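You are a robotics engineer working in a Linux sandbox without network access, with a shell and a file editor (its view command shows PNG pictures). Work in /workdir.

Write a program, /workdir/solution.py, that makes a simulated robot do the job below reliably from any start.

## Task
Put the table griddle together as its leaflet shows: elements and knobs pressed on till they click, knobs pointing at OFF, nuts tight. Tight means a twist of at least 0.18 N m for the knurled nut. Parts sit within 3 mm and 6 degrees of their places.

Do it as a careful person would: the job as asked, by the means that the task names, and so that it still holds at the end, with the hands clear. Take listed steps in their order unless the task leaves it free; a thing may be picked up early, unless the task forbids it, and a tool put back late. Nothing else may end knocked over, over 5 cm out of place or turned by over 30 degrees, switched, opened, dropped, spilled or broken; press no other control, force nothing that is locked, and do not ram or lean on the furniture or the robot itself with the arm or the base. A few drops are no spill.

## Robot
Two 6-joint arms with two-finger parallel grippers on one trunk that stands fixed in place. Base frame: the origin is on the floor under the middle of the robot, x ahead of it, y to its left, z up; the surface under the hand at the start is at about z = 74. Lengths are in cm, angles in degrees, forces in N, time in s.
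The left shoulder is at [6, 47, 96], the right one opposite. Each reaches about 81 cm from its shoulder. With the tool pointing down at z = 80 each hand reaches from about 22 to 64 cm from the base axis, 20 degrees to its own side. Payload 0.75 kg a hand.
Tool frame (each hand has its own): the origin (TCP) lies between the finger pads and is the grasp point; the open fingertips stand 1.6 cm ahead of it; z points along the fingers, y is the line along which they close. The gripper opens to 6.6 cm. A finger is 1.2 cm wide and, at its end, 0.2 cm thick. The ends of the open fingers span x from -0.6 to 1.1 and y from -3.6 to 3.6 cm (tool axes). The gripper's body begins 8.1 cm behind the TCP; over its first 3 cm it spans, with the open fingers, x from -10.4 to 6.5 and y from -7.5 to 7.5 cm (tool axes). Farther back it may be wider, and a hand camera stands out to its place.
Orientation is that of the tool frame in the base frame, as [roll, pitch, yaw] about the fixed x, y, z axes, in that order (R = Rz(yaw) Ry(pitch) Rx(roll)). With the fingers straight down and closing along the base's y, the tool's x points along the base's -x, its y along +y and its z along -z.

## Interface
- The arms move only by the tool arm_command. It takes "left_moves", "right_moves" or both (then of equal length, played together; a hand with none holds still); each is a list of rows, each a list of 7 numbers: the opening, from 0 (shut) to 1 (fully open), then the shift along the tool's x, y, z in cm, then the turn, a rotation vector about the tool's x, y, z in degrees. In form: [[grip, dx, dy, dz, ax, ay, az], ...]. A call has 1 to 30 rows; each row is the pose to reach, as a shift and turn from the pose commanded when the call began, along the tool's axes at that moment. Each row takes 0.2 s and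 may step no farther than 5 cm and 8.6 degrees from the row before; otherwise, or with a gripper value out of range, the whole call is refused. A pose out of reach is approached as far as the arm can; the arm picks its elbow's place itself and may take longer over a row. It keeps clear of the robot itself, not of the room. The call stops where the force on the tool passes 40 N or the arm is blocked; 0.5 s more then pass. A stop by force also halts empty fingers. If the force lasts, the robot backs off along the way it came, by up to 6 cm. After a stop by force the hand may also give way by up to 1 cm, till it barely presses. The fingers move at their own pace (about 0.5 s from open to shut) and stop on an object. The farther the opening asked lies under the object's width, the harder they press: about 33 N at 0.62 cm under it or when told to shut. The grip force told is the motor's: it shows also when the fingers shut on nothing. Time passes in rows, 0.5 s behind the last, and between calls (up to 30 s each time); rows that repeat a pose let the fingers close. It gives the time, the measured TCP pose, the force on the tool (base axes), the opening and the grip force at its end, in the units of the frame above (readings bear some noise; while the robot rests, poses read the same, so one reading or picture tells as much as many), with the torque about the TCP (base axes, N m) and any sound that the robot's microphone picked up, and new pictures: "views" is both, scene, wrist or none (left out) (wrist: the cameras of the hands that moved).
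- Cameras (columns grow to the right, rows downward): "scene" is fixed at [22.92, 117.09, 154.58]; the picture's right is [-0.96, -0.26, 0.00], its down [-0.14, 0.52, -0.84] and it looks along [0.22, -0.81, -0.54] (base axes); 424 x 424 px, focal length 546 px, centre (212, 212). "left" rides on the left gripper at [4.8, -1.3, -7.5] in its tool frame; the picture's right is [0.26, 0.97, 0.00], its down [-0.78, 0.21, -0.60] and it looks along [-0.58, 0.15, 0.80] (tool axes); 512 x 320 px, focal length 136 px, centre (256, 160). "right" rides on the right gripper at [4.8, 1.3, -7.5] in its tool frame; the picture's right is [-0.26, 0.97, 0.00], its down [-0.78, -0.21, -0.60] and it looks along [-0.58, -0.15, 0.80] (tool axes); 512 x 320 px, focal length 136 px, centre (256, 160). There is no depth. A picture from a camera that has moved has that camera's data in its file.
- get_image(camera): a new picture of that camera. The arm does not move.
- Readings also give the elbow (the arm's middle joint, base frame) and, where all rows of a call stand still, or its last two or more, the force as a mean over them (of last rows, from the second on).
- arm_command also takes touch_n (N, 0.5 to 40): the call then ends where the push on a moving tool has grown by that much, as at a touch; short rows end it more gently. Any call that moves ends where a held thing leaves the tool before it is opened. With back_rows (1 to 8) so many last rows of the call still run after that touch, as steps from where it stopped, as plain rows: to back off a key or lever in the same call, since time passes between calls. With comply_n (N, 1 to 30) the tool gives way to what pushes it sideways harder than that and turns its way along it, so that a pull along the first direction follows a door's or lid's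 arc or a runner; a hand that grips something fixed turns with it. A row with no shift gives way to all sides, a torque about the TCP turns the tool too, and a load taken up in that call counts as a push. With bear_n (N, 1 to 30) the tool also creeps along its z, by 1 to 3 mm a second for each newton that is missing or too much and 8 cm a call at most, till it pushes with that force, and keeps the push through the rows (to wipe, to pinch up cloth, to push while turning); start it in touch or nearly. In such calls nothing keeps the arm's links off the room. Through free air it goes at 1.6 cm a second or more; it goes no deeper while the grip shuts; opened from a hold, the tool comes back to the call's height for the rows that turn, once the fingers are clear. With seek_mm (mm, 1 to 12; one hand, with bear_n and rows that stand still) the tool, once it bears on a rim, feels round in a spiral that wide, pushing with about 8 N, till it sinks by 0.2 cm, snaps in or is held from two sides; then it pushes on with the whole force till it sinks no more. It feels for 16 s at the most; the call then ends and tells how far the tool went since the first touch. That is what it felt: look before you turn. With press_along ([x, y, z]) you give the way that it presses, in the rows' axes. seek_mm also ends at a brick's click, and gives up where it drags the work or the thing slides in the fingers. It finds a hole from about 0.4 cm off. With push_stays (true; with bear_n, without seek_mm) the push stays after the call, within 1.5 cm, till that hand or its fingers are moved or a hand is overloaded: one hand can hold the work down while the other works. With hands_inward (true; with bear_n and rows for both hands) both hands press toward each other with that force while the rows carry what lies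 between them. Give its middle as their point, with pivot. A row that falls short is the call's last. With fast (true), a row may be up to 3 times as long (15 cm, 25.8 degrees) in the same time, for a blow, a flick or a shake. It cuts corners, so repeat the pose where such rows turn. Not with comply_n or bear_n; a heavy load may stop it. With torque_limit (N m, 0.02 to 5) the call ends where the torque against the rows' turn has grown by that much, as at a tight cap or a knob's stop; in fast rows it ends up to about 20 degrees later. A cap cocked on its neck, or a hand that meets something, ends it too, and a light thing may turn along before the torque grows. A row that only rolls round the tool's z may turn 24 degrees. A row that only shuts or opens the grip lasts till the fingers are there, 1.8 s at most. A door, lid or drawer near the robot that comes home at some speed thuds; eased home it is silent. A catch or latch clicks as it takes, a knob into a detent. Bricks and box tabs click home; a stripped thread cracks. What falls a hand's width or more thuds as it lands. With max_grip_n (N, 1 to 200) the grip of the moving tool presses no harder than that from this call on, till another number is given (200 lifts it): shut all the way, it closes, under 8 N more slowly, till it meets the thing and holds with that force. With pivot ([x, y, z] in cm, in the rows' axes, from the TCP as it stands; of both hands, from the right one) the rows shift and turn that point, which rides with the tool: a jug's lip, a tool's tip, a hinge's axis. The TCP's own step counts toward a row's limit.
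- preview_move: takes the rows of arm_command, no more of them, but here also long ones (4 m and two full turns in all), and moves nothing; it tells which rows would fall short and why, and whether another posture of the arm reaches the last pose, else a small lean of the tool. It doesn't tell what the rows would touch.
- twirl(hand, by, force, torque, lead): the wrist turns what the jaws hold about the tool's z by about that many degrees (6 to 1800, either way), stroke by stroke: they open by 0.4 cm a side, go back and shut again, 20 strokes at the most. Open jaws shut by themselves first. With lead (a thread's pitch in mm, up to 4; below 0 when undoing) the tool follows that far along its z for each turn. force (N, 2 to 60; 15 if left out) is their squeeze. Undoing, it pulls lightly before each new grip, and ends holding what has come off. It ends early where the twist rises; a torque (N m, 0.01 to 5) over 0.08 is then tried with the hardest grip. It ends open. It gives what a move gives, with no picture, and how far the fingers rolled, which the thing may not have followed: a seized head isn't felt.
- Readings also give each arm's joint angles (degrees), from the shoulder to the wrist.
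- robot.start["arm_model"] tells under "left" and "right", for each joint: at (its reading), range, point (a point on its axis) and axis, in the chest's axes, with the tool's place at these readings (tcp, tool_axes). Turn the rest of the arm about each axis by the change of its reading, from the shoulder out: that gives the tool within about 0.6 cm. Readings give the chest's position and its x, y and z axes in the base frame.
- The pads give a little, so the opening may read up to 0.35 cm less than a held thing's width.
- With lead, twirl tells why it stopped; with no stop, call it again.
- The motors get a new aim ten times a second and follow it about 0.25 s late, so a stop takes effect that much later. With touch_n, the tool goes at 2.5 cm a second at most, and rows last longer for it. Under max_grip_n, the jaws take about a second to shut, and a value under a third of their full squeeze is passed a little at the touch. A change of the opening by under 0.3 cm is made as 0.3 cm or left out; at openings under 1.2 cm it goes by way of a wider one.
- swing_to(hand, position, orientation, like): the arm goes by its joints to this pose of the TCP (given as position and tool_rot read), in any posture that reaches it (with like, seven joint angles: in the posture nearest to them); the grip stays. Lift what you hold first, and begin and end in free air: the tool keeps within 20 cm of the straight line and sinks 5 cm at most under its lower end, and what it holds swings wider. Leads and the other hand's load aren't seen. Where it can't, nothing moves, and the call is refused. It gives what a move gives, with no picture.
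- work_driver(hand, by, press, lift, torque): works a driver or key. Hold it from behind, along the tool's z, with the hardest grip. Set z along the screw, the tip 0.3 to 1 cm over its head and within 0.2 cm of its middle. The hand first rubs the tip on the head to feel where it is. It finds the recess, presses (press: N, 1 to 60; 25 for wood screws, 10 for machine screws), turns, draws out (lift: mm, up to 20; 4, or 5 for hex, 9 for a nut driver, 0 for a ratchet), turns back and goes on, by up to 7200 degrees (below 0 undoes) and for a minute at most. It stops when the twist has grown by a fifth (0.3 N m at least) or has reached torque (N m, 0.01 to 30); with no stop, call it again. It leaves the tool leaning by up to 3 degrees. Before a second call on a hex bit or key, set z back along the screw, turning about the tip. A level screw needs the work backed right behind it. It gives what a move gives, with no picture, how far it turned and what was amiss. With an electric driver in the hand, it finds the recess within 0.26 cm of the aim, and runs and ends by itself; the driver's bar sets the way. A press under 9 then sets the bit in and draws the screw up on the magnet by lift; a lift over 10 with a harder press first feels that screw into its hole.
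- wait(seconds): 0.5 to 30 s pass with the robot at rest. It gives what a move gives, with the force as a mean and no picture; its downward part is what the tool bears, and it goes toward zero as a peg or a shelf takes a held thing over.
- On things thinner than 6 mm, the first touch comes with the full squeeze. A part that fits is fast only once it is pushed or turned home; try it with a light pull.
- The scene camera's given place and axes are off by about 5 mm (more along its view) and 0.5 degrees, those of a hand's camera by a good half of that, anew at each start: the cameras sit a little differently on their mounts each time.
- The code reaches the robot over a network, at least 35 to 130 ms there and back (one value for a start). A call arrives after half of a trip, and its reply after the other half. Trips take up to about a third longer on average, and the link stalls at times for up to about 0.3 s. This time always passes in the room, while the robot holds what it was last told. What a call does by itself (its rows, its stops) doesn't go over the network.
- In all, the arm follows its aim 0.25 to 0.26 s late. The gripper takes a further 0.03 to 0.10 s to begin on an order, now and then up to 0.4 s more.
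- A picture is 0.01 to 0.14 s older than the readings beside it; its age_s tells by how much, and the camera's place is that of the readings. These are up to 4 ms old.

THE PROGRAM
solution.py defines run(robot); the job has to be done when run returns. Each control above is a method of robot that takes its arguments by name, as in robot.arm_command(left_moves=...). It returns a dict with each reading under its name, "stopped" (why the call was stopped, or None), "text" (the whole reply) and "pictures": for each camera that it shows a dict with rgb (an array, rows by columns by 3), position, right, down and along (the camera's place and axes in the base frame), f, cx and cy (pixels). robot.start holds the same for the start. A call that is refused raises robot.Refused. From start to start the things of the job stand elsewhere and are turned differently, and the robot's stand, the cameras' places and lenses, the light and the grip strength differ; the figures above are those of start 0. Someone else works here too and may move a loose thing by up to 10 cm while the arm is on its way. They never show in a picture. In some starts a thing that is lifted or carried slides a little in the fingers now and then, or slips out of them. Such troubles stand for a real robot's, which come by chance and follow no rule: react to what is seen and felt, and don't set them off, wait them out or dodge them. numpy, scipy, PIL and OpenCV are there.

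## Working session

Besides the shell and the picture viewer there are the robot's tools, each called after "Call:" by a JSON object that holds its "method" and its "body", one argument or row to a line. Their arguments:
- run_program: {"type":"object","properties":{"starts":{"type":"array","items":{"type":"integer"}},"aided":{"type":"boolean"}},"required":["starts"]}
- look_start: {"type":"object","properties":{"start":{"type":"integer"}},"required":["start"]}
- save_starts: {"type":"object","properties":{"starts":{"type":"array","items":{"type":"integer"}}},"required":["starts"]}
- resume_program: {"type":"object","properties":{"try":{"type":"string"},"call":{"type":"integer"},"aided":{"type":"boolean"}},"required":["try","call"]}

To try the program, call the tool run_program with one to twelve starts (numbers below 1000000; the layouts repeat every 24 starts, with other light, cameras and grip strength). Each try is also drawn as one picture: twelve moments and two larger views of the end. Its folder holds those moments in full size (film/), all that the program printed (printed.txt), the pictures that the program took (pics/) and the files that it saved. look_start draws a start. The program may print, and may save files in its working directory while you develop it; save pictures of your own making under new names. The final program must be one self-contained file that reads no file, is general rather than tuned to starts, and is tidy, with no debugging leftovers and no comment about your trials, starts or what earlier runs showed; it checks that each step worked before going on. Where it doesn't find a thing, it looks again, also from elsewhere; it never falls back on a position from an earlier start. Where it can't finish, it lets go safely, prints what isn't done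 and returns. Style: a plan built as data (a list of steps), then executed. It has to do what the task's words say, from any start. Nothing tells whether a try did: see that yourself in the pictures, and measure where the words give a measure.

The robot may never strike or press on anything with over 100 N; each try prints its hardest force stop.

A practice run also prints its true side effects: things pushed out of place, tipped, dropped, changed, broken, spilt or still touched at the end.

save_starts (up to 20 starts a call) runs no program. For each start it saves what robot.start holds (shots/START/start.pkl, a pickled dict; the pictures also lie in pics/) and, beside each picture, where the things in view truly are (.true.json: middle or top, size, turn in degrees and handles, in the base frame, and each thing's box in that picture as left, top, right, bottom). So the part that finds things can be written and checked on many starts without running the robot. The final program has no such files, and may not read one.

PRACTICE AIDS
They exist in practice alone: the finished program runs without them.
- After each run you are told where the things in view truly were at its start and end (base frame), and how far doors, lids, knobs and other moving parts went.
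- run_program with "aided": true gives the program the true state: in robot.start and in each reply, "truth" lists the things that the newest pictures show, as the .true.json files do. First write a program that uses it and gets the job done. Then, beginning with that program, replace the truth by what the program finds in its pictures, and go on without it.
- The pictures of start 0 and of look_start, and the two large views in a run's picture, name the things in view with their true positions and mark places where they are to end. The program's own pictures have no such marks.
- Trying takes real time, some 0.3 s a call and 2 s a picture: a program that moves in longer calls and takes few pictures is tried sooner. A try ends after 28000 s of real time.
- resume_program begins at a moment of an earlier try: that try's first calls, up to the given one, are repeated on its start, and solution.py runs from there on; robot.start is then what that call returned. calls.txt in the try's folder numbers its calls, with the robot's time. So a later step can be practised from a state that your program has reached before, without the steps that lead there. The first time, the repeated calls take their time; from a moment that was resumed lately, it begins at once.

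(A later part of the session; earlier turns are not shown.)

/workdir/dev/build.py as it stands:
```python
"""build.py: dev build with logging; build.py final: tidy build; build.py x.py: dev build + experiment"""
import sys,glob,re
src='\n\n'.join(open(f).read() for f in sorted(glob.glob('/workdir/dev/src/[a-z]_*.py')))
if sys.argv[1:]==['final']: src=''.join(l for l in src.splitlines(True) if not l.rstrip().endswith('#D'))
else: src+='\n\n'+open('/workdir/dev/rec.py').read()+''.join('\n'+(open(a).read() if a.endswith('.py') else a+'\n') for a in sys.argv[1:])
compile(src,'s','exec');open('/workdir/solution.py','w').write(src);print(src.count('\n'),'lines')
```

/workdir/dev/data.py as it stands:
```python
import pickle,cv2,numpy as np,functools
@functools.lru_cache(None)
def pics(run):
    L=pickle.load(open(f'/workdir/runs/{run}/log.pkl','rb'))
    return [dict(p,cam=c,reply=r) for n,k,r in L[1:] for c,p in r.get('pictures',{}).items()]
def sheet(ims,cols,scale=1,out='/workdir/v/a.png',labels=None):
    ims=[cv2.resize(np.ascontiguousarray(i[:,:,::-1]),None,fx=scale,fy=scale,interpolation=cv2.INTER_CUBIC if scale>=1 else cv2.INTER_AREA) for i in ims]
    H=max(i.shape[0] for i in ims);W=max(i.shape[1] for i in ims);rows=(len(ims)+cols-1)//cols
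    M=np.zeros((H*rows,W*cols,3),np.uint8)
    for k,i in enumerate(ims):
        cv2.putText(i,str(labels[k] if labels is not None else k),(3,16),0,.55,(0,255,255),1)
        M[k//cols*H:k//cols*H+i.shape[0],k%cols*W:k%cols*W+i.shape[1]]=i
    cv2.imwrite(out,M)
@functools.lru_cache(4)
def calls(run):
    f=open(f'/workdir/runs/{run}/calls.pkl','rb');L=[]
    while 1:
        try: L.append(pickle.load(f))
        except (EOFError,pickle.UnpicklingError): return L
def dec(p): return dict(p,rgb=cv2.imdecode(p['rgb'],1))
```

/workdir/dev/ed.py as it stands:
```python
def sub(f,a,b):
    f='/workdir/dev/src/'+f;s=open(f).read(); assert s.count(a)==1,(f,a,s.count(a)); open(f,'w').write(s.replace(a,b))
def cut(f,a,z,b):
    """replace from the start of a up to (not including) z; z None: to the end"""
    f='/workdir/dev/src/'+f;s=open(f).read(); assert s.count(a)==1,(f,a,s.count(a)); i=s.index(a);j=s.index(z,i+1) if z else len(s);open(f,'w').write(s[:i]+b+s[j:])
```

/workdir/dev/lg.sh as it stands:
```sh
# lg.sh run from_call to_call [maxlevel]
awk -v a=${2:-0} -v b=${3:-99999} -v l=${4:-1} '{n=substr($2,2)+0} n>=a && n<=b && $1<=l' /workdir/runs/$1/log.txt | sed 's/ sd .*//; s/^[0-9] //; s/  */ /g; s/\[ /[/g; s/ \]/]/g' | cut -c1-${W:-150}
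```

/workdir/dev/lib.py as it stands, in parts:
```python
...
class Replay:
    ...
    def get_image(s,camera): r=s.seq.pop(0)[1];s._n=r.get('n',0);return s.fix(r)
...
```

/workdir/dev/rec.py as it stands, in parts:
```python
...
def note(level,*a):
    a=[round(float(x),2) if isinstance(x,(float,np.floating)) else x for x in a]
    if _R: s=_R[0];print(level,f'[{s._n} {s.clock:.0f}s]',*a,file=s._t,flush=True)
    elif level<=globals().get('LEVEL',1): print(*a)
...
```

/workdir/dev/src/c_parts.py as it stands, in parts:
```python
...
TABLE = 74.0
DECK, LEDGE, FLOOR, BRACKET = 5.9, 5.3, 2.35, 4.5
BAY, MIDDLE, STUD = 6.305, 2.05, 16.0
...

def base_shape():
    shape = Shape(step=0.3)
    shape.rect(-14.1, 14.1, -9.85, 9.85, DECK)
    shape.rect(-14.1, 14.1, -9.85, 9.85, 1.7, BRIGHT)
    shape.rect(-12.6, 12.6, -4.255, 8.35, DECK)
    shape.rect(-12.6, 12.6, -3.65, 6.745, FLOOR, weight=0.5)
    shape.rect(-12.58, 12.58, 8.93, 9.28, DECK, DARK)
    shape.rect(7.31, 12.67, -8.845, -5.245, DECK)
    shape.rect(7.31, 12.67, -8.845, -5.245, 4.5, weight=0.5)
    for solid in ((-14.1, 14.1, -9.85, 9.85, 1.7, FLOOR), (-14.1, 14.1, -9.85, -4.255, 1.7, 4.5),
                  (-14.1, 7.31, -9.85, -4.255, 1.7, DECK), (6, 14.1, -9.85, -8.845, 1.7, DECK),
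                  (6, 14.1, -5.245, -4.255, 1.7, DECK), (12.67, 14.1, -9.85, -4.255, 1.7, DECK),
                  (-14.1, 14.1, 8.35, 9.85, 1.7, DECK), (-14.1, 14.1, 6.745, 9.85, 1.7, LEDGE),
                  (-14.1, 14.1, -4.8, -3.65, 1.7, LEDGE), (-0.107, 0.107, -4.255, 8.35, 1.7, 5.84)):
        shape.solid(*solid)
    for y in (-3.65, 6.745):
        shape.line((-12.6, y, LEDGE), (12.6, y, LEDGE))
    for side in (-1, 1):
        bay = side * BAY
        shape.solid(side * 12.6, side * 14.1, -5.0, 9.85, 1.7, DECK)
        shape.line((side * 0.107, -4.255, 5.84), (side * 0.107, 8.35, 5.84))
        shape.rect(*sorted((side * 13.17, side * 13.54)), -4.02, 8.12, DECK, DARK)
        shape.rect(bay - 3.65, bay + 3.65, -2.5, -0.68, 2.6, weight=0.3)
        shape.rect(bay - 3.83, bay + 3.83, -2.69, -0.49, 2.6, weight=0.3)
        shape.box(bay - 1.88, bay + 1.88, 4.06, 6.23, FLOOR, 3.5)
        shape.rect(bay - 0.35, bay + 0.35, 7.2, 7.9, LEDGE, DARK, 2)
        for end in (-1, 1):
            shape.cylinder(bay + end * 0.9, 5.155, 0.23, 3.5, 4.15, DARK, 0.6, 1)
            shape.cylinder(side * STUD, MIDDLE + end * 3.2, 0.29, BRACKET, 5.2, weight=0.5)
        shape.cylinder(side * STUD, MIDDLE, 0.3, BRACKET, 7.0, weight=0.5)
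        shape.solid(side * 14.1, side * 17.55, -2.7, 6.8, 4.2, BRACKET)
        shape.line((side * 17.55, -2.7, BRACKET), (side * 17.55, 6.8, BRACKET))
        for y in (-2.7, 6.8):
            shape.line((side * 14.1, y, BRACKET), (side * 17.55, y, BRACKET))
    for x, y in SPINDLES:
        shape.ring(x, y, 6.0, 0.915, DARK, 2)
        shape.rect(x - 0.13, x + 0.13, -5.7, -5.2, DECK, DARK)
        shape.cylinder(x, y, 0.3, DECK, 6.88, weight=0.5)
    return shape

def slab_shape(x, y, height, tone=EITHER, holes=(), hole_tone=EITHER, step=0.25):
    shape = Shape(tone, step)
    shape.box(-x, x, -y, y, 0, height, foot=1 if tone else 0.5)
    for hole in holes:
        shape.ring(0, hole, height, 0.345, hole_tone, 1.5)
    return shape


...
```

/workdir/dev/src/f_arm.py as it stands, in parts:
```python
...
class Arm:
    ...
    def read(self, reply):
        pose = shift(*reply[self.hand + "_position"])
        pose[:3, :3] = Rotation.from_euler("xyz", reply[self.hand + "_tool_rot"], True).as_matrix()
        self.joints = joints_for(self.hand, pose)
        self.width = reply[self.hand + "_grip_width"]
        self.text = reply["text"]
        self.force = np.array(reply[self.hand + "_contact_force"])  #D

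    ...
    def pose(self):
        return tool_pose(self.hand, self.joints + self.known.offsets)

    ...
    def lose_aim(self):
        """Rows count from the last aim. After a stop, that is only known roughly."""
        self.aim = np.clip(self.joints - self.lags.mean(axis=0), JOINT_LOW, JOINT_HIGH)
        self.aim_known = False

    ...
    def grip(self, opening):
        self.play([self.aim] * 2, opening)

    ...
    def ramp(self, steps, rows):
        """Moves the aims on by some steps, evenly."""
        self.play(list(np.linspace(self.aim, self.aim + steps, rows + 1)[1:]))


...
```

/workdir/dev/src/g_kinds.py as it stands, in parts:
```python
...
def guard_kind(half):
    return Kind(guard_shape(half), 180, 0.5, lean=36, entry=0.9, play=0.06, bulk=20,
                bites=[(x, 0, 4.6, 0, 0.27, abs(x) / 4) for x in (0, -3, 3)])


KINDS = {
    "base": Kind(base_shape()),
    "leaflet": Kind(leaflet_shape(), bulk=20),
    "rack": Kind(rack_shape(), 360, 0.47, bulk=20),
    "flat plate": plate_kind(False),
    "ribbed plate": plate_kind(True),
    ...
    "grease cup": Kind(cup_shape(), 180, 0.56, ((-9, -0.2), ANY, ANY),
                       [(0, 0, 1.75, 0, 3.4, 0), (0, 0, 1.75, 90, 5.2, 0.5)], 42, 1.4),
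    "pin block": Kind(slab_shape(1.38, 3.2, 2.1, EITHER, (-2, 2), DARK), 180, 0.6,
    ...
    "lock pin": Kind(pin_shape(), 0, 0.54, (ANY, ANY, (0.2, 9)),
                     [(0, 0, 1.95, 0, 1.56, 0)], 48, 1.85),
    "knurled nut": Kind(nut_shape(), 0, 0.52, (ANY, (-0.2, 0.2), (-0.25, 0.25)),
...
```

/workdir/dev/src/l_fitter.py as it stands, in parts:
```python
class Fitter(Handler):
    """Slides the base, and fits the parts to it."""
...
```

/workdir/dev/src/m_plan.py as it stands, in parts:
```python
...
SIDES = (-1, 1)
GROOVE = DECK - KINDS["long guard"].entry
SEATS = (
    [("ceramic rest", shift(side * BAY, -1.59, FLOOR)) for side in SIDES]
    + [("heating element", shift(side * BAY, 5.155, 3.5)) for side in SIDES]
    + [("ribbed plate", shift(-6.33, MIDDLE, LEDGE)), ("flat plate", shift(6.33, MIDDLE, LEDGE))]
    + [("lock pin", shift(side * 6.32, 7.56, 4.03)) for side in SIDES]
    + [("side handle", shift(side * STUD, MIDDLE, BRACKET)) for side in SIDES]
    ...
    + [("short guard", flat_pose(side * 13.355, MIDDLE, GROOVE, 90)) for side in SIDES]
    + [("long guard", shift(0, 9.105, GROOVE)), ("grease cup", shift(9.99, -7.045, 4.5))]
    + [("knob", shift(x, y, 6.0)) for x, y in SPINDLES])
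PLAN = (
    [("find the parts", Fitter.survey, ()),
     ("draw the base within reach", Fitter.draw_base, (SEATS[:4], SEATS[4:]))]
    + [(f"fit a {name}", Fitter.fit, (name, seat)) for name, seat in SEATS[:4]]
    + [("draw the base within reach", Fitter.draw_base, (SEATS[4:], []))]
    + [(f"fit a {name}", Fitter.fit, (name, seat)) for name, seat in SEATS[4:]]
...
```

View /workdir/v/a.png

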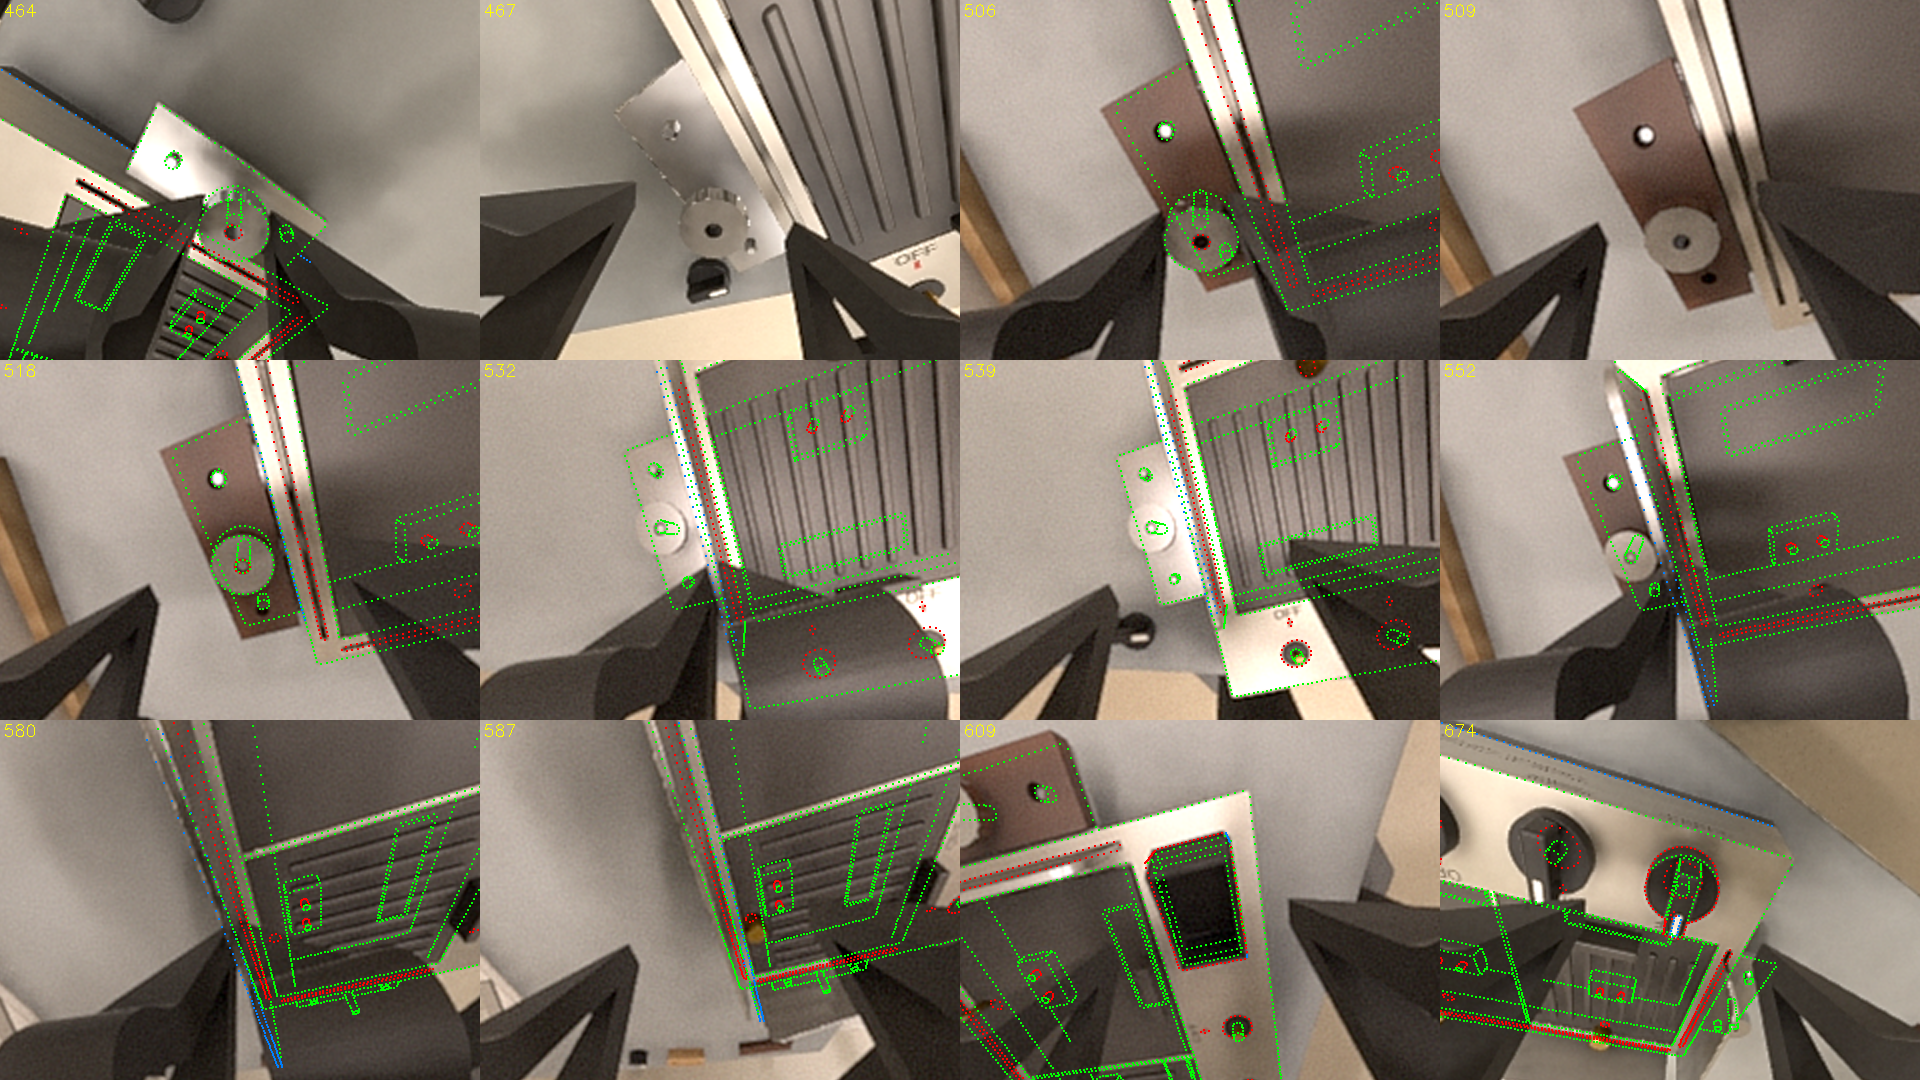

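```bash
cd /workdir/dev && python - <<'E'
from ed import *
import re
f='/workdir/dev/src/c_parts.py';s=open(f).read()
a=s.index('def base_shape');b=s.index('def slab_shape');t=s[a:b]
for x,y in (('-5.245, 4.5, weight','-5.245, WELL, weight'),('1.7, 4.5)','1.7, WELL)'),('1.7,','1.6,'),('5.84','5.74'),(' 2.6,',' 2.8,'),('3.5, 4.15','SOCKET, 4.05'),('FLOOR, 3.5','FLOOR, SOCKET'),('BRACKET, 5.2','BRACKET, 5.1'),('BRACKET, 7.0','BRACKET, 6.9'),('4.2, BRACKET','4.1, BRACKET'),('y, 6.0,','y, 5.9,'),('6.88','6.78')):
    assert x in t,x; t=t.replace(x,y)
s=s[:a]+t+s[b:];s=s.replace('DECK, LEDGE, FLOOR, BRACKET = 5.9, 5.3, 2.35, 4.5','DECK, LEDGE, WELL, BRACKET, GROOVE, SOCKET, FLOOR = 5.8, 5.2, 5.1, 4.4, 4.4, 3.4, 2.25')
open(f,'w').write(s)
sub('m_plan.py','GROOVE = DECK - KINDS["long guard"].entry\n','')
sub('m_plan.py','5.155, 3.5)','5.155, SOCKET)');sub('m_plan.py','4.03','4.2');sub('m_plan.py','-7.045, 4.5)','-7.045, WELL)');sub('m_plan.py','y, 6.0)','y, 5.95)')
sub('g_kinds.py','entry=0.9','entry=DECK - GROOVE');sub('g_kinds.py','42, 1.4)','42, DECK - WELL)');sub('g_kinds.py','48, 1.85)','48, 1.6)')
E
cat > x_nut.py <<'E'
def _screw(self,arm):
    def tr():
        r=self.robot.get_image(camera=arm.hand)
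        note(0,'TRUTH',[t for t in r.get('truth',[]) if 'nut' in t['name'] and (t.get('middle') or t.get('top'))[2]>78])
    tr()
    for stroke in range(6):
        arm.grip(3.8);arm.ramp(np.eye(6)[5]*(-80-arm.aim[5]),10);arm.grip(0);o=[]
        for k in range(8):
            arm.ramp(np.eye(6)[5]*20,3);o.append((arm.aim-arm.joints)[5])
        note(0,'STROKE',np.array(o),arm.pose[:3,3],arm.width,arm.force);tr()
    for kw in (dict(by=200,torque=0.25),dict(by=200,torque=0.25,lead=1,force=60),dict(by=-200,lead=-1,force=60),dict(by=400,torque=0.25,lead=1,force=60)):
        r=self.robot.twirl(hand=arm.hand,**kw);arm.read(r);note(0,kw,arm.pose[:3,3],arm.width);tr()
    arm.lose_aim()
Fitter.screw=_screw
PLAN[1:]=[("",Fitter.fit,SEATS[8]),("",Fitter.fit,SEATS[10])]
E
python build.py x_nut.py
```

```text
2138 lines
```

Call:
{"method": "run_program", "body": {
  "starts": [4],
  "aided": true
}}

```text
start 4: the program crashed; ended at 160 s after 104 calls; force stops 0; side effects: tg nut0 is still touched; picture: runs/019_start4/film.png
truly, at the start (base frame, cm): griddle base middle [51.2, 10.8, 77.5], turned -92.0 degrees; long splash guard middle [42.8, -27.4, 77.7], turned 2.0 degrees; grease cup middle [28.5, -7.8, 75.4], turned 161.0 degrees; ceramic rest middle [66.3, -23.8, 74.6], turned 3.0 degrees; ribbed plate middle [33.8, 37.5, 75.3], turned -85.0 degrees; lock pin middle [36.6, -9.3, 75.5], turned -134.0 degrees; side handle middle [31.4, 49.1, 74.7], turned -89.0 degrees; short splash guard middle [35.3, -30.9, 77.7], turned 2.0 degrees; ceramic rest middle [61.1, -17.6, 74.6], turned -120.0 degrees; flat plate middle [51.1, 37.0, 75.3], turned -95.0 degrees; lock pin middle [31.1, 12.1, 75.5], turned -84.0 degrees; side handle middle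 [43.2, 49.7, 74.7], turned -90.0 degrees; short splash guard middle [50.6, -30.3, 77.7], turned 2.0 degrees; heating element middle [32.8, -18.5, 74.7], turned -99.0 degrees; knurled nut middle [61.4, 47.4, 74.6], turned 16.0 degrees; heating element middle [50.6, -17.4, 74.7], turned -80.0 degrees
truly, at the end (base frame, cm): griddle base middle [51.2, 10.8, 77.5], turned -92.0 degrees; long splash guard middle [42.8, -27.4, 77.7], turned 2.0 degrees; grease cup middle [28.5, -7.8, 75.4], turned 161.0 degrees; ribbed plate middle [33.8, 37.5, 75.3], turned -85.0 degrees; lock pin middle [36.6, -9.3, 75.5], turned -134.0 degrees; side handle middle [31.4, 49.1, 74.7], turned -89.0 degrees; short splash guard middle [35.3, -30.9, 77.7], turned 2.0 degrees; flat plate middle [51.1, 37.0, 75.3], turned -95.0 degrees; lock pin middle [31.1, 12.1, 75.5], turned -84.0 degrees; side handle middle [53.7, 26.7, 79.1], turned -92.0 degrees; short splash guard middle [50.6, -30.3, 77.7], turned 2.0 degrees; heating element middle [32.8, -18.5, 74.7], turned -99.0 degrees; knurled nut middle [53.8, 26.7, 81.0], turned -17.0 degrees; heating element middle [50.6, -17.4, 74.7], turned -80.0 degrees; knurled nut middle [68.0, 27.7, 74.6], turned 121.0 degrees; control knob middle [34.2, 23.8, 75.2], turned -43.0 degrees
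Traceback (most recent call last):
  File "solution.py", line 2072, in run
    action(fitter, *arguments)
    ~~~~~~^^^^^^^^^^^^^^^^^^^^
  File "solution.py", line 2037, in fit
    self.bring(loose, self.goal(name, seat), finish)
    ~~~~~~~~~~^^^^^^^^^^^^^^^^^^^^^^^^^^^^^^^^^^^^^^
  File "solution.py", line 1792, in bring
    self.persist(action, lambda: self.choose(things, goal))
    ~~~~~~~~~~~~^^^^^^^^^^^^^^^^^^^^^^^^^^^^^^^^^^^^^^^^^^^
  File "solution.py", line 1758, in persist
    if action(thing, choice):
       ~~~~~~^^^^^^^^^^^^^^^
  File "solution.py", line 1790, in action
    finish(choice.arm, turn(z=thing.kind.yaws()[costs.argmin()]))
    ~~~~~~^^^^^^^^^^^^^^^^^^^^^^^^^^^^^^^^^^^^^^^^^^^^^^^^^^^^^^^
  File "solution.py", line 2031, in finish
    self.screw(arm)
    ~~~~~~~~~~^^^^^
  File "solution.py", line 2128, in _screw
    tr()
    ~~^^
  File "solution.py", line 2127, in tr
    note(0,'TRUTH',[t for t in r.get('truth',[]) if 'nut' in t['name'] and (t.get('middle') or t.get('top'))[2]>78])
                                                                           ~~~~~~~~~~~~~~~~~~~~~~~~~~~~~~~~~^^^
TypeError: 'NoneType' object is not subscriptable
```

```bash
cd /workdir/dev && W=260 sh lg.sh 019_start4 70 | grep -v 'choose' | sed -E 's/offset \[[^]]*\] //; s/skew ([-0-9]+) .*/skew \1/; s/.size.: \[[^]]*\], //; s/.name.: .knurled nut., //; s/.box.*//'
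```

```text
[71 92s] calibrate 15 [8, 7] 1.95 [1.26 -0.01 -0.22 -4.48 -0.87 2.64] [-1.99 -0.17 -0.4 3.93 2.11 -1.31] [51.45 10.44] -92.32
[71 92s] calibrate 15 [8, 7] 1.55 [1.28 0.01 -0.26 -4.51 -0.87 2.68] [-2.01 -0.15 -0.46 3.92 2.16 -1.34] [51.47 10.43] -92.31
[71 92s] corner [22.8 54.] 0.0 leaflet [47.2 -52.] -6.0
[71 92s] ribbing [np.float32(15.049892), np.float32(0.29490092)]
[71 92s] calibrate 31 [17, 14] 1.19 [1.31 0.02 -0.25 -4.52 -0.91 2.75] [-1.96 -0.07 -0.62 3.78 2.22 -1.14] [51.49 10.45] -92.36
[71 92s] == step 1 cpu 18.12
[71 92s] pick side handle left [43.67 49.53 73.97] lean 0.0 skew 0
[77 117s] gripped 3.29 of 3.4 [0.17 -0.12 0.1 0.06 0.5 0.04]
[84 130s] peck 0 at [-0.09 0.09 1.67 0.35 0.38 0.16] sunk 0.83
[85 131s] sink [-0.06 0.08 0.56 0.48 0.57 0.13] [0.3 0.3 0.2]
[90 137s] CHECK side handle [-0. 0.07 0.06 1.37 0.06 0.6]
[90 137s] == step 2 cpu 19.08
[90 137s] pick knurled nut left [61.79 47.1 73.94] lean 0.0 skew 0
[96 148s] gripped 2.42 of 2.54 [-0.08 -0.13 -0.09 0.29 -0.28 -0.14]
[103 160s] peck 0 at [0.09 -0.03 0.51 0.1 -0.2 -0.04] sunk 0.59
```

```bash
cd /workdir/dev && python -c "
from data import *
print([t for t in calls('019_start4')[-1][2]['truth'] if 'nut' in t['name']][0])"; sed -i "s/note(0,'TRUTH',.*/note(0,'TRUTH',[{k:v for k,v in t.items() if k not in ('name',) and 'box' not in k and 'size' not in k} for t in r.get('truth',[]) if 'nut' in t['name']][:1])/" x_nut.py; python build.py x_nut.py "RESUME='/workdir/runs/019_start4/state_2.pkl'"
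```

```text
{'name': 'knurled nut', 'centre': [53.8, 26.7, 81.0], 'size': [2.6, 2.6, 1.3], 'yaw': -17.0, 'tilt': 0, 'foot_top_z': [80.4, 81.7]}
2140 lines
```

Call:
{"method": "resume_program", "body": {
  "try": "019_start4",
  "call": 90,
  "aided": true
}}

```text
start 4: the program ran to its end; ended at 407 s after 100 calls; force stops 0; side effects: none; picture: runs/020_start4/film.png
truly, at the start (base frame, cm): griddle base middle [51.2, 10.8, 77.5], turned -92.0 degrees; long splash guard middle [42.8, -27.4, 77.7], turned 2.0 degrees; grease cup middle [28.5, -7.8, 75.4], turned 161.0 degrees; ceramic rest middle [66.3, -23.8, 74.6], turned 3.0 degrees; ribbed plate middle [33.8, 37.5, 75.3], turned -85.0 degrees; lock pin middle [36.6, -9.3, 75.5], turned -134.0 degrees; side handle middle [31.4, 49.1, 74.7], turned -89.0 degrees; short splash guard middle [35.3, -30.9, 77.7], turned 2.0 degrees; ceramic rest middle [61.1, -17.6, 74.6], turned -120.0 degrees; flat plate middle [51.1, 37.0, 75.3], turned -95.0 degrees; lock pin middle [31.1, 12.1, 75.5], turned -84.0 degrees; side handle middle [43.2, 49.7, 74.7], turned -90.0 degrees; short splash guard middle [50.6, -30.3, 77.7], turned 2.0 degrees; heating element middle [32.8, -18.5, 74.7], turned -99.0 degrees; knurled nut middle [61.4, 47.4, 74.6], turned 16.0 degrees; heating element middle [50.6, -17.4, 74.7], turned -80.0 degrees
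truly, at the end (base frame, cm): griddle base middle [50.9, 11.0, 77.5], turned -91.0 degrees; long splash guard middle [42.8, -27.4, 77.7], turned 2.0 degrees; grease cup middle [28.5, -7.8, 75.4], turned 161.0 degrees; ceramic rest middle [66.3, -23.8, 74.6], turned 3.0 degrees; ribbed plate middle [33.8, 37.5, 75.3], turned -85.0 degrees; lock pin middle [36.6, -9.3, 75.5], turned -134.0 degrees; side handle middle [31.4, 49.1, 74.7], turned -89.0 degrees; short splash guard middle [35.3, -30.9, 77.7], turned 2.0 degrees; ceramic rest middle [61.1, -17.6, 74.6], turned -120.0 degrees; flat plate middle [51.1, 37.0, 75.3], turned -95.0 degrees; lock pin middle [31.1, 12.1, 75.5], turned -84.0 degrees; side handle middle [53.2, 26.9, 79.1], turned -91.0 degrees; short splash guard middle [50.6, -30.3, 77.7], turned 2.0 degrees; heating element middle [32.8, -18.5, 74.7], turned -99.0 degrees; knurled nut middle [53.1, 27.0, 80.6], turned -135.0 degrees; heating element middle [50.6, -17.4, 74.7], turned -80.0 degrees
```

```bash
cd /workdir/dev && W=300 sh lg.sh 020_start4 70 | grep -v 'choose' | sed -E 's/offset \[[^]]*\] //; s/skew ([-0-9]+) .*/skew \1/'
```

```text
[90 0s] pick knurled nut left [61.79 47.1 73.94] lean 0.0 skew 0
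[96 148s] gripped 2.42 of 2.54 [-0.05 -0.06 -0.12 -0.01 -0.1 0.05]
[103 160s] peck 0 at [0.02 0.03 0.59 0. 0.13 -0.04] sunk 0.51
[104 160s] TRUTH [{'centre': [53.8, 26.7, 81.0], 'yaw': -15.0, 'tilt': 0, 'foot_top_z': [80.4, 81.7]}]
[115 178s] STROKE [0.38 0.54 0.53 0.39 0.16 0.09 0.73 0.54] [54.13 26.62 81.69] 2.42 [0.6 0.8 -0.5]
[116 178s] TRUTH [{'centre': [53.7, 26.8, 81.0], 'yaw': -176.0, 'tilt': 0, 'foot_top_z': [80.3, 81.7]}]
[127 195s] STROKE [0.57 0.44 0.31 0.69 0.36 0.17 0.53 0.36] [54.08 26.58 81.5] 2.42 [0.3 1.2 0.3]
[128 195s] TRUTH [{'centre': [53.6, 26.8, 81.0], 'yaw': 27.0, 'tilt': 0, 'foot_top_z': [80.3, 81.6]}]
[139 213s] STROKE [0.78 0.65 0.43 0.88 0.65 0.56 0.78 1.63] [54.18 26.91 81.47] 2.38 [1.7 1.5 0.2]
[140 213s] TRUTH [{'centre': [53.6, 26.8, 80.9], 'yaw': -128.0, 'tilt': 0, 'foot_top_z': [80.3, 81.6]}]
[151 231s] STROKE [0.66 0.75 0.81 0.85 0.58 1.05 1.74 1.52] [54.23 27.09 81.47] 2.31 [0.5 2.5 0.4]
[152 231s] TRUTH [{'centre': [53.6, 26.8, 80.9], 'yaw': 83.0, 'tilt': 0, 'foot_top_z': [80.2, 81.5]}]
[163 248s] STROKE [0.68 0.96 0.71 0.67 0.4 0.46 1.39 1.33] [54.23 27.19 81.46] 2.2 [-1.3 2.8 -0.2]
[164 248s] TRUTH [{'centre': [53.6, 26.8, 80.8], 'yaw': -69.0, 'tilt': 0, 'foot_top_z': [80.2, 81.5]}]
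[175 266s] STROKE [0.62 0.83 0.84 0.57 0.45 0.93 1.5 1.52] [54.24 27.1 81.46] 2.27 [-0.1 2.9 0.]
[176 266s] TRUTH [{'centre': [53.6, 26.8, 80.8], 'yaw': 141.0, 'tilt': 0, 'foot_top_z': [80.1, 81.4]}]
[177 327s] SAID twirl ['fingers rolled: 200.0', 'strokes: 6']
[177 327s] {'by': 200, 'torque': 0.25} [53.52 26.75 81.87] 6.61
[178 327s] TRUTH [{'centre': [53.3, 26.9, 80.7], 'yaw': -97.0, 'tilt': 0, 'foot_top_z': [80.1, 81.4]}]
[179 363s] SAID twirl ['fingers rolled: 200.0', 'strokes: 4']
[179 363s] {'by': 200, 'torque': 0.25, 'lead': 1, 'force': 60} [53.61 26.62 81.76] 6.61
[180 363s] TRUTH [{'centre': [53.2, 27.0, 80.7], 'yaw': 64.0, 'tilt': 0, 'foot_top_z': [80.0, 81.3]}]
[181 374s] SAID twirl ['fingers rolled: -200.0', 'strokes: 2']
[181 374s] {'by': -200, 'lead': -1, 'force': 60} [53.62 26.61 81.86] 3.88
[182 374s] TRUTH [{'centre': [53.2, 27.0, 80.7], 'yaw': -97.0, 'tilt': 0, 'foot_top_z': [80.1, 81.4]}]
[183 395s] SAID twirl ['fingers rolled: 400.0', 'strokes: 3']
[183 395s] {'by': 400, 'torque': 0.25, 'lead': 1, 'force': 60} [53.58 26.62 81.88] 3.88
[184 395s] TRUTH [{'centre': [53.1, 27.0, 80.6], 'yaw': -135.0, 'tilt': 0, 'foot_top_z': [80.0, 81.3]}]
[189 401s] CHECK knurled nut [-0.06 -0.04 0.14 -1.62 2.04 -0.]
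[189 401s] == step 3 cpu 2.2
```

```bash
cd /workdir/dev; wc -l src/*.py *.py; cat src/a_geometry.py src/b_shape.py src/c_hand.py
```

```text
    98 src/a_geometry.py
   110 src/b_shape.py
    65 src/c_hand.py
   158 src/c_parts.py
   322 src/d_vision.py
    97 src/e_kinematics.py
   181 src/f_arm.py
   101 src/g_kinds.py
   134 src/h_world.py
   162 src/i_planner.py
   188 src/j_survey.py
   154 src/k_skills.py
   243 src/l_fitter.py
    41 src/m_plan.py
    19 ba0.py
    61 base0.py
    55 basefit.py
    21 bf2.py
    23 bf3.py
     6 build.py
    20 data.py
    30 det.py
    36 det2.py
    26 det3.py
    23 det4.py
     5 ed.py
    41 err1.py
    19 err2.py
    28 fing.py
    25 fing2.py
    11 fr1.py
    20 fr2.py
    22 fr3.py
    41 gba.py
    16 kin0.py
    37 lib.py
    17 mkworlds.py
    40 parts2.py
    53 parts_ba.py
    33 pba.py
    25 plantest.py
    18 rack_ba.py
    40 rec.py
    11 show.py
     5 t.py
    27 x_block.py
    14 x_dith.py
     7 x_fix.py
    15 x_nut.py
     4 x_s.py
    14 x_servo.py
     7 x_stair.py
    27 x_survey.py
  2996 total
import itertools
from dataclasses import dataclass, field

import cv2
import numpy as np
from scipy.spatial.transform import Rotation

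cv2.setNumThreads(1)

# --------------------------------------------------------------------------------------
# Geometry. Poses are 4x4 matrices, lengths are in cm and angles in degrees.
# --------------------------------------------------------------------------------------

RAD = np.pi / 180
UP = np.array([0.0, 0.0, 1.0])


def unit(v):
    v = np.asarray(v, float)
    return v / (np.linalg.norm(v, axis=-1, keepdims=True) + 1e-12)


def norm(v):
    return float(np.linalg.norm(v))


def wrap(angle, period=360.0):
    return (angle + period / 2) % period - period / 2


def shift(x=0.0, y=0.0, z=0.0):
    pose = np.eye(4)
    pose[:3, 3] = x, y, z
    return pose


def turn(x=0.0, y=0.0, z=0.0):
    """The pose that turns by a rotation vector."""
    pose = np.eye(4)
    pose[:3, :3] = cv2.Rodrigues(np.array([x, y, z], float) * RAD)[0]
    return pose


def flat_pose(x, y, z, yaw):
    return shift(x, y, z) @ turn(z=yaw)


def raised(pose, height):
    return shift(z=height) @ pose


def inverse(pose):
    out = np.eye(4)
    out[:3, :3] = pose[:3, :3].T
    out[:3, 3] = -pose[:3, :3].T @ pose[:3, 3]
    return out


def from_twist(twist):
    """The pose for a shift and a rotation vector, given as six numbers."""
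    pose = turn(*twist[3:])
    pose[:3, 3] = twist[:3]
    return pose


def to_twist(pose):
    return np.r_[pose[:3, 3], Rotation.from_matrix(pose[:3, :3]).as_rotvec(degrees=True)]


def carry(pose, points):
    """Points given in a pose's own frame, in the frame that the pose is given in."""
    return np.asarray(points, float) @ pose[:3, :3].T + pose[:3, 3]


def yaw_of(pose):
    return np.arctan2(pose[1, 0] - pose[0, 1], pose[0, 0] + pose[1, 1]) / RAD


def tilt_of(pose):
    return np.arccos(np.clip(pose[2, 2], -1, 1)) / RAD


def adjoint(pose):
    """Maps a small twist in a pose's own frame to the frame that the pose is given in."""
    rot, out = pose[:3, :3], np.zeros((6, 6))
    out[:3, :3] = out[3:, 3:] = rot
    out[:3, 3:] = np.cross(pose[:3, 3], rot.T).T * RAD
    return out


def spread(*sigmas):
    return np.diag(np.square(np.array(sigmas, float)))


def moved_spread(pose, covariance):
    """The covariance of a twist in a pose's own frame, in the frame that it is given in."""
    mapping = adjoint(pose)
    return mapping @ covariance @ mapping.T
# --------------------------------------------------------------------------------------
# Shapes: the edges that a thing shows in a picture, and the solids that hide them.
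# --------------------------------------------------------------------------------------

DARK, EITHER, BRIGHT = -1, 0, 1


class Shape:
    """Edge samples and solids. An edge's tone says how its inner (left) side looks."""

    def __init__(self, tone=EITHER, step=0.25):
        self.tone, self.step = tone, step
        self.samples = np.zeros((0, 9))
        self.boxes = np.zeros((0, 2, 3))
        self.cylinders = []

    def add(self, points, tangents, tone, weight, radius=0.0):
        rest = np.tile([radius, tone, weight], (len(points), 1))
        tangents = np.broadcast_to(unit(tangents), points.shape)
        self.samples = np.vstack([self.samples, np.hstack([points, tangents, rest])])

    def line(self, a, b, tone=EITHER, weight=1.0, radius=0.0):
        a, b = np.array(a, float), np.array(b, float)
        count = max(1, int(norm(b - a) / self.step + 0.27))
        along = (np.arange(count)[:, None] + 0.8) / (count + 0.6)
        self.add(a + along * (b - a), b - a, tone, weight, radius)

    def rect(self, x0, x1, y0, y1, z, tone=EITHER, weight=1.0):
        corners = [(x0, y0, z), (x1, y0, z), (x1, y1, z), (x0, y1, z)]
        for k in range(4):
            self.line(corners[k - 1], corners[k], tone, weight)

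    def ring(self, x, y, z, radius, tone=EITHER, weight=1.0):
        count = max(10, int(2 * np.pi * radius / self.step))
        angle = np.arange(count) * 2 * np.pi / count
        cos, sin = np.cos(angle), np.sin(angle)
        points = np.c_[x + radius * cos, y + radius * sin, np.full(count, z)]
        self.add(points, np.c_[-sin, cos, 0 * cos], tone, weight)

    def tube(self, a, b, radius, tone=EITHER, weight=1.0):
        self.line(a, b, tone, weight, radius)
        self.line(b, a, tone, weight, radius)

    def solid(self, x0, x1, y0, y1, z0, z1):
        box = np.sort([[x0, y0, z0], [x1, y1, z1]], axis=0)
        self.boxes = np.concatenate([self.boxes, box[None]])

    def box(self, x0, x1, y0, y1, z0, z1, foot=0.5):
        self.solid(x0, x1, y0, y1, z0, z1)
        self.rect(x0, x1, y0, y1, z1)
        if foot:
            self.rect(x0, x1, y0, y1, z0, weight=foot)
        for x, y in itertools.product((x0, x1), (y0, y1)):
            self.line((x, y, z0), (x, y, z1))

    def cylinder(self, x, y, radius, z0, z1, tone=EITHER, weight=1.0, foot=0.5):
        self.cylinders.append((x, y, radius, z0, z1))
        self.ring(x, y, z1, radius, weight=weight)
        if foot:
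            self.ring(x, y, z0, radius, tone, weight * foot)
        self.tube((x, y, z0), (x, y, z1), radius, tone, weight)

    def hulls(self):
        """The corners of each solid."""
        circle = np.exp(np.arange(12) * 1j * np.pi / 6)
        return ([np.array(list(itertools.product(*box.T))) for box in self.boxes]
                + [np.array([(x + radius * c.real, y + radius * c.imag, z)
                             for c in circle for z in heights])
                   for x, y, radius, *heights in self.cylinders])

    def hides(self, eye, points, margin=-0.015, reach=1.0):
        """Whether the solids, grown by a margin, cut the sight lines from eye to points."""
        rays = (points - eye + 1e-7).astype(np.float32)
        hidden = np.zeros(len(points), bool)
        if len(self.boxes):
            low = (self.boxes[:, 0] - margin - eye).astype(np.float32)
            high = (self.boxes[:, 1] + margin - eye).astype(np.float32)
            enter, leave = np.float32(0), np.float32(reach)
            for k in range(3):
                a, b = low[:, k, None] / rays[:, k], high[:, k, None] / rays[:, k]
                enter = np.maximum(enter, np.minimum(a, b))
                leave = np.minimum(leave, np.maximum(a, b))
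            hidden |= (enter < leave).any(axis=0)
        for x, y, radius, z0, z1 in self.cylinders:
            start = eye[:2] - (x, y)
            length = (rays[:, :2] ** 2).sum(axis=1) + 1e-9
            middle = -(rays[:, :2] @ start) / length
            half = middle ** 2 - (start @ start - (radius + margin) ** 2) / length
            half = np.sqrt(np.maximum(half, 0))
            a, b = (z0 - margin - eye[2]) / rays[:, 2], (z1 + margin - eye[2]) / rays[:, 2]
            enter = np.maximum(np.maximum(middle - half, np.minimum(a, b)), 0)
            hidden |= enter < np.minimum(np.minimum(middle + half, np.maximum(a, b)), reach)
        return hidden

    def seen_from(self, eye, tone):
        """Points, tangents, tones and weights of the edges in sight, and which are outline."""
        points, tangents = self.samples[:, :3], self.samples[:, 3:6]
        radii, tones, weights = self.samples[:, 6:].T
        left = unit(np.cross(eye - points, tangents))
        points = points - left * radii[:, None]
        keep = ~self.hides(eye, points)
        points, tangents, left = points[keep], tangents[keep], left[keep]
        tones, weights = tones[keep], weights[keep]
        if self.tone == EITHER:
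            return points, tangents, tones, weights
        side = (self.hides(eye, points + 0.07 * left, 0, 9).astype(int)
                - self.hides(eye, points - 0.07 * left, 0, 9))
        crease = (side == 0) & (tones == EITHER)
        tones = np.where(tones == EITHER, side * tone, tones)
        return points, tangents, tones, np.where(crease, 0.5, 1.0) * weights
# --------------------------------------------------------------------------------------
# The gripper's own shape, in the tool frame.
# --------------------------------------------------------------------------------------

TIP, OPEN = 1.55, 6.6
BITE = np.array([0.25, 0.0, 1.0])
DOWN = turn(y=180)
BODY_POINTS = np.array([(x, y, z) for x in np.linspace(-10.4, 6.5, 10)
                        for y in np.linspace(-7.5, 7.5, 9) for z in (-8.1, -11.0)
                        if z > -9 or not -10 < x < 6])


def on_finger(side, width, points):
    """Tool frame points from (x, distance behind the finger's inner face, z)."""
    x, depth, z = np.array(points, float).T
    return np.c_[x, side * (width / 2 + 0.162 - 0.1 * z + depth), z]


def finger_points(width):
    """Points on the outside of both fingers."""
    points = []
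    for back in (0, 0.5, 1.0, 1.6, 2.3, 3.1, 4.0, 5.2, 6.7):
        depth = np.interp(back, (0, 1, 2, 3, 4.5, 7), (0.2, 0.55, 0.9, 1.2, 1.75, 2.9))
        low, high = min(-0.07 - 0.36 * back, -0.6), 3.0 if back > 6 else 0.9 + 0.2 * back
        points += [(x, d, TIP - back) for x in (low, high) for d in (0, depth)]
        points.append(((low + high) / 2, depth, TIP - back))
    return np.vstack([on_finger(side, width, points) for side in (-1, 1)])


def finger_shape(width, sides=(-1, 1)):
    """The finger edges that the hand's camera sees; of the given sides, the inner face too."""
    shape = Shape(step=0.2)
    for side in (-1, 1):
        edges = [((0.95, 0.289, 1.3), (1.81, 1.71, -2.95), DARK, 1)]
        if side in sides:
            edges += [((-2.59, 0, -5.45), (-0.07, 0, TIP), DARK, 1),
                      ((-0.07, 0, TIP), (0.8, 0, TIP), DARK, 2),
                      ((0.286, 0, -0.224), (-1.873, 0, -6.25), EITHER, 1),
                      ((0.286, 0, -0.224), (1.24, 0, -4.95), EITHER, 1)]
        for a, b, tone, weight in edges:
            shape.line(*on_finger(side, width, (a, b)[::-side]), tone, weight)
    return shape


FINGER_HULLS = (
    [(-0.07, 0, TIP), (0.9, 0, TIP), (0.9, 0.22, TIP), (-2.8, 0, -6), (2.4, 0, -6),
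     (2.43, 2.73, -6), (-2.0, 2.73, -6)],
    [(x, depth, z) for depth in (0, 2.9) for x, z in
     ((1.95, -3.7), (2.8, -4.7), (3.0, -5.2), (2.9, -6.0), (2.7, -9), (-2, -9), (-2.6, -5.5))])


def finger_mask(picture, mount, width):
    """The pixels that the fingers cover."""
    mask = np.zeros(picture.covered.shape, np.uint8)
    for side, hull in itertools.product((-1, 1), FINGER_HULLS):
        pixels = picture.project(carry(inverse(mount), on_finger(side, width, hull)))
        cv2.fillConvexPoly(mask, cv2.convexHull(pixels.astype(np.int32)), 1)
    return cv2.dilate(mask, np.ones((5, 5), np.uint8)) > 0


def finger_fit(picture, mount, width, sigma):
    """Fits the tool's pose in its camera's frame to the fingers in the picture."""
    sides = (-1, 1) if width > 5 else (-np.sign(mount[1, 3]),)
    doubt = moved_spread(mount, spread(0.2, 0.2, 0.45, 0.2, 0.2, 0.2)) * sigma ** 2
    return locate(picture, finger_shape(width, sides), inverse(mount), doubt)
```

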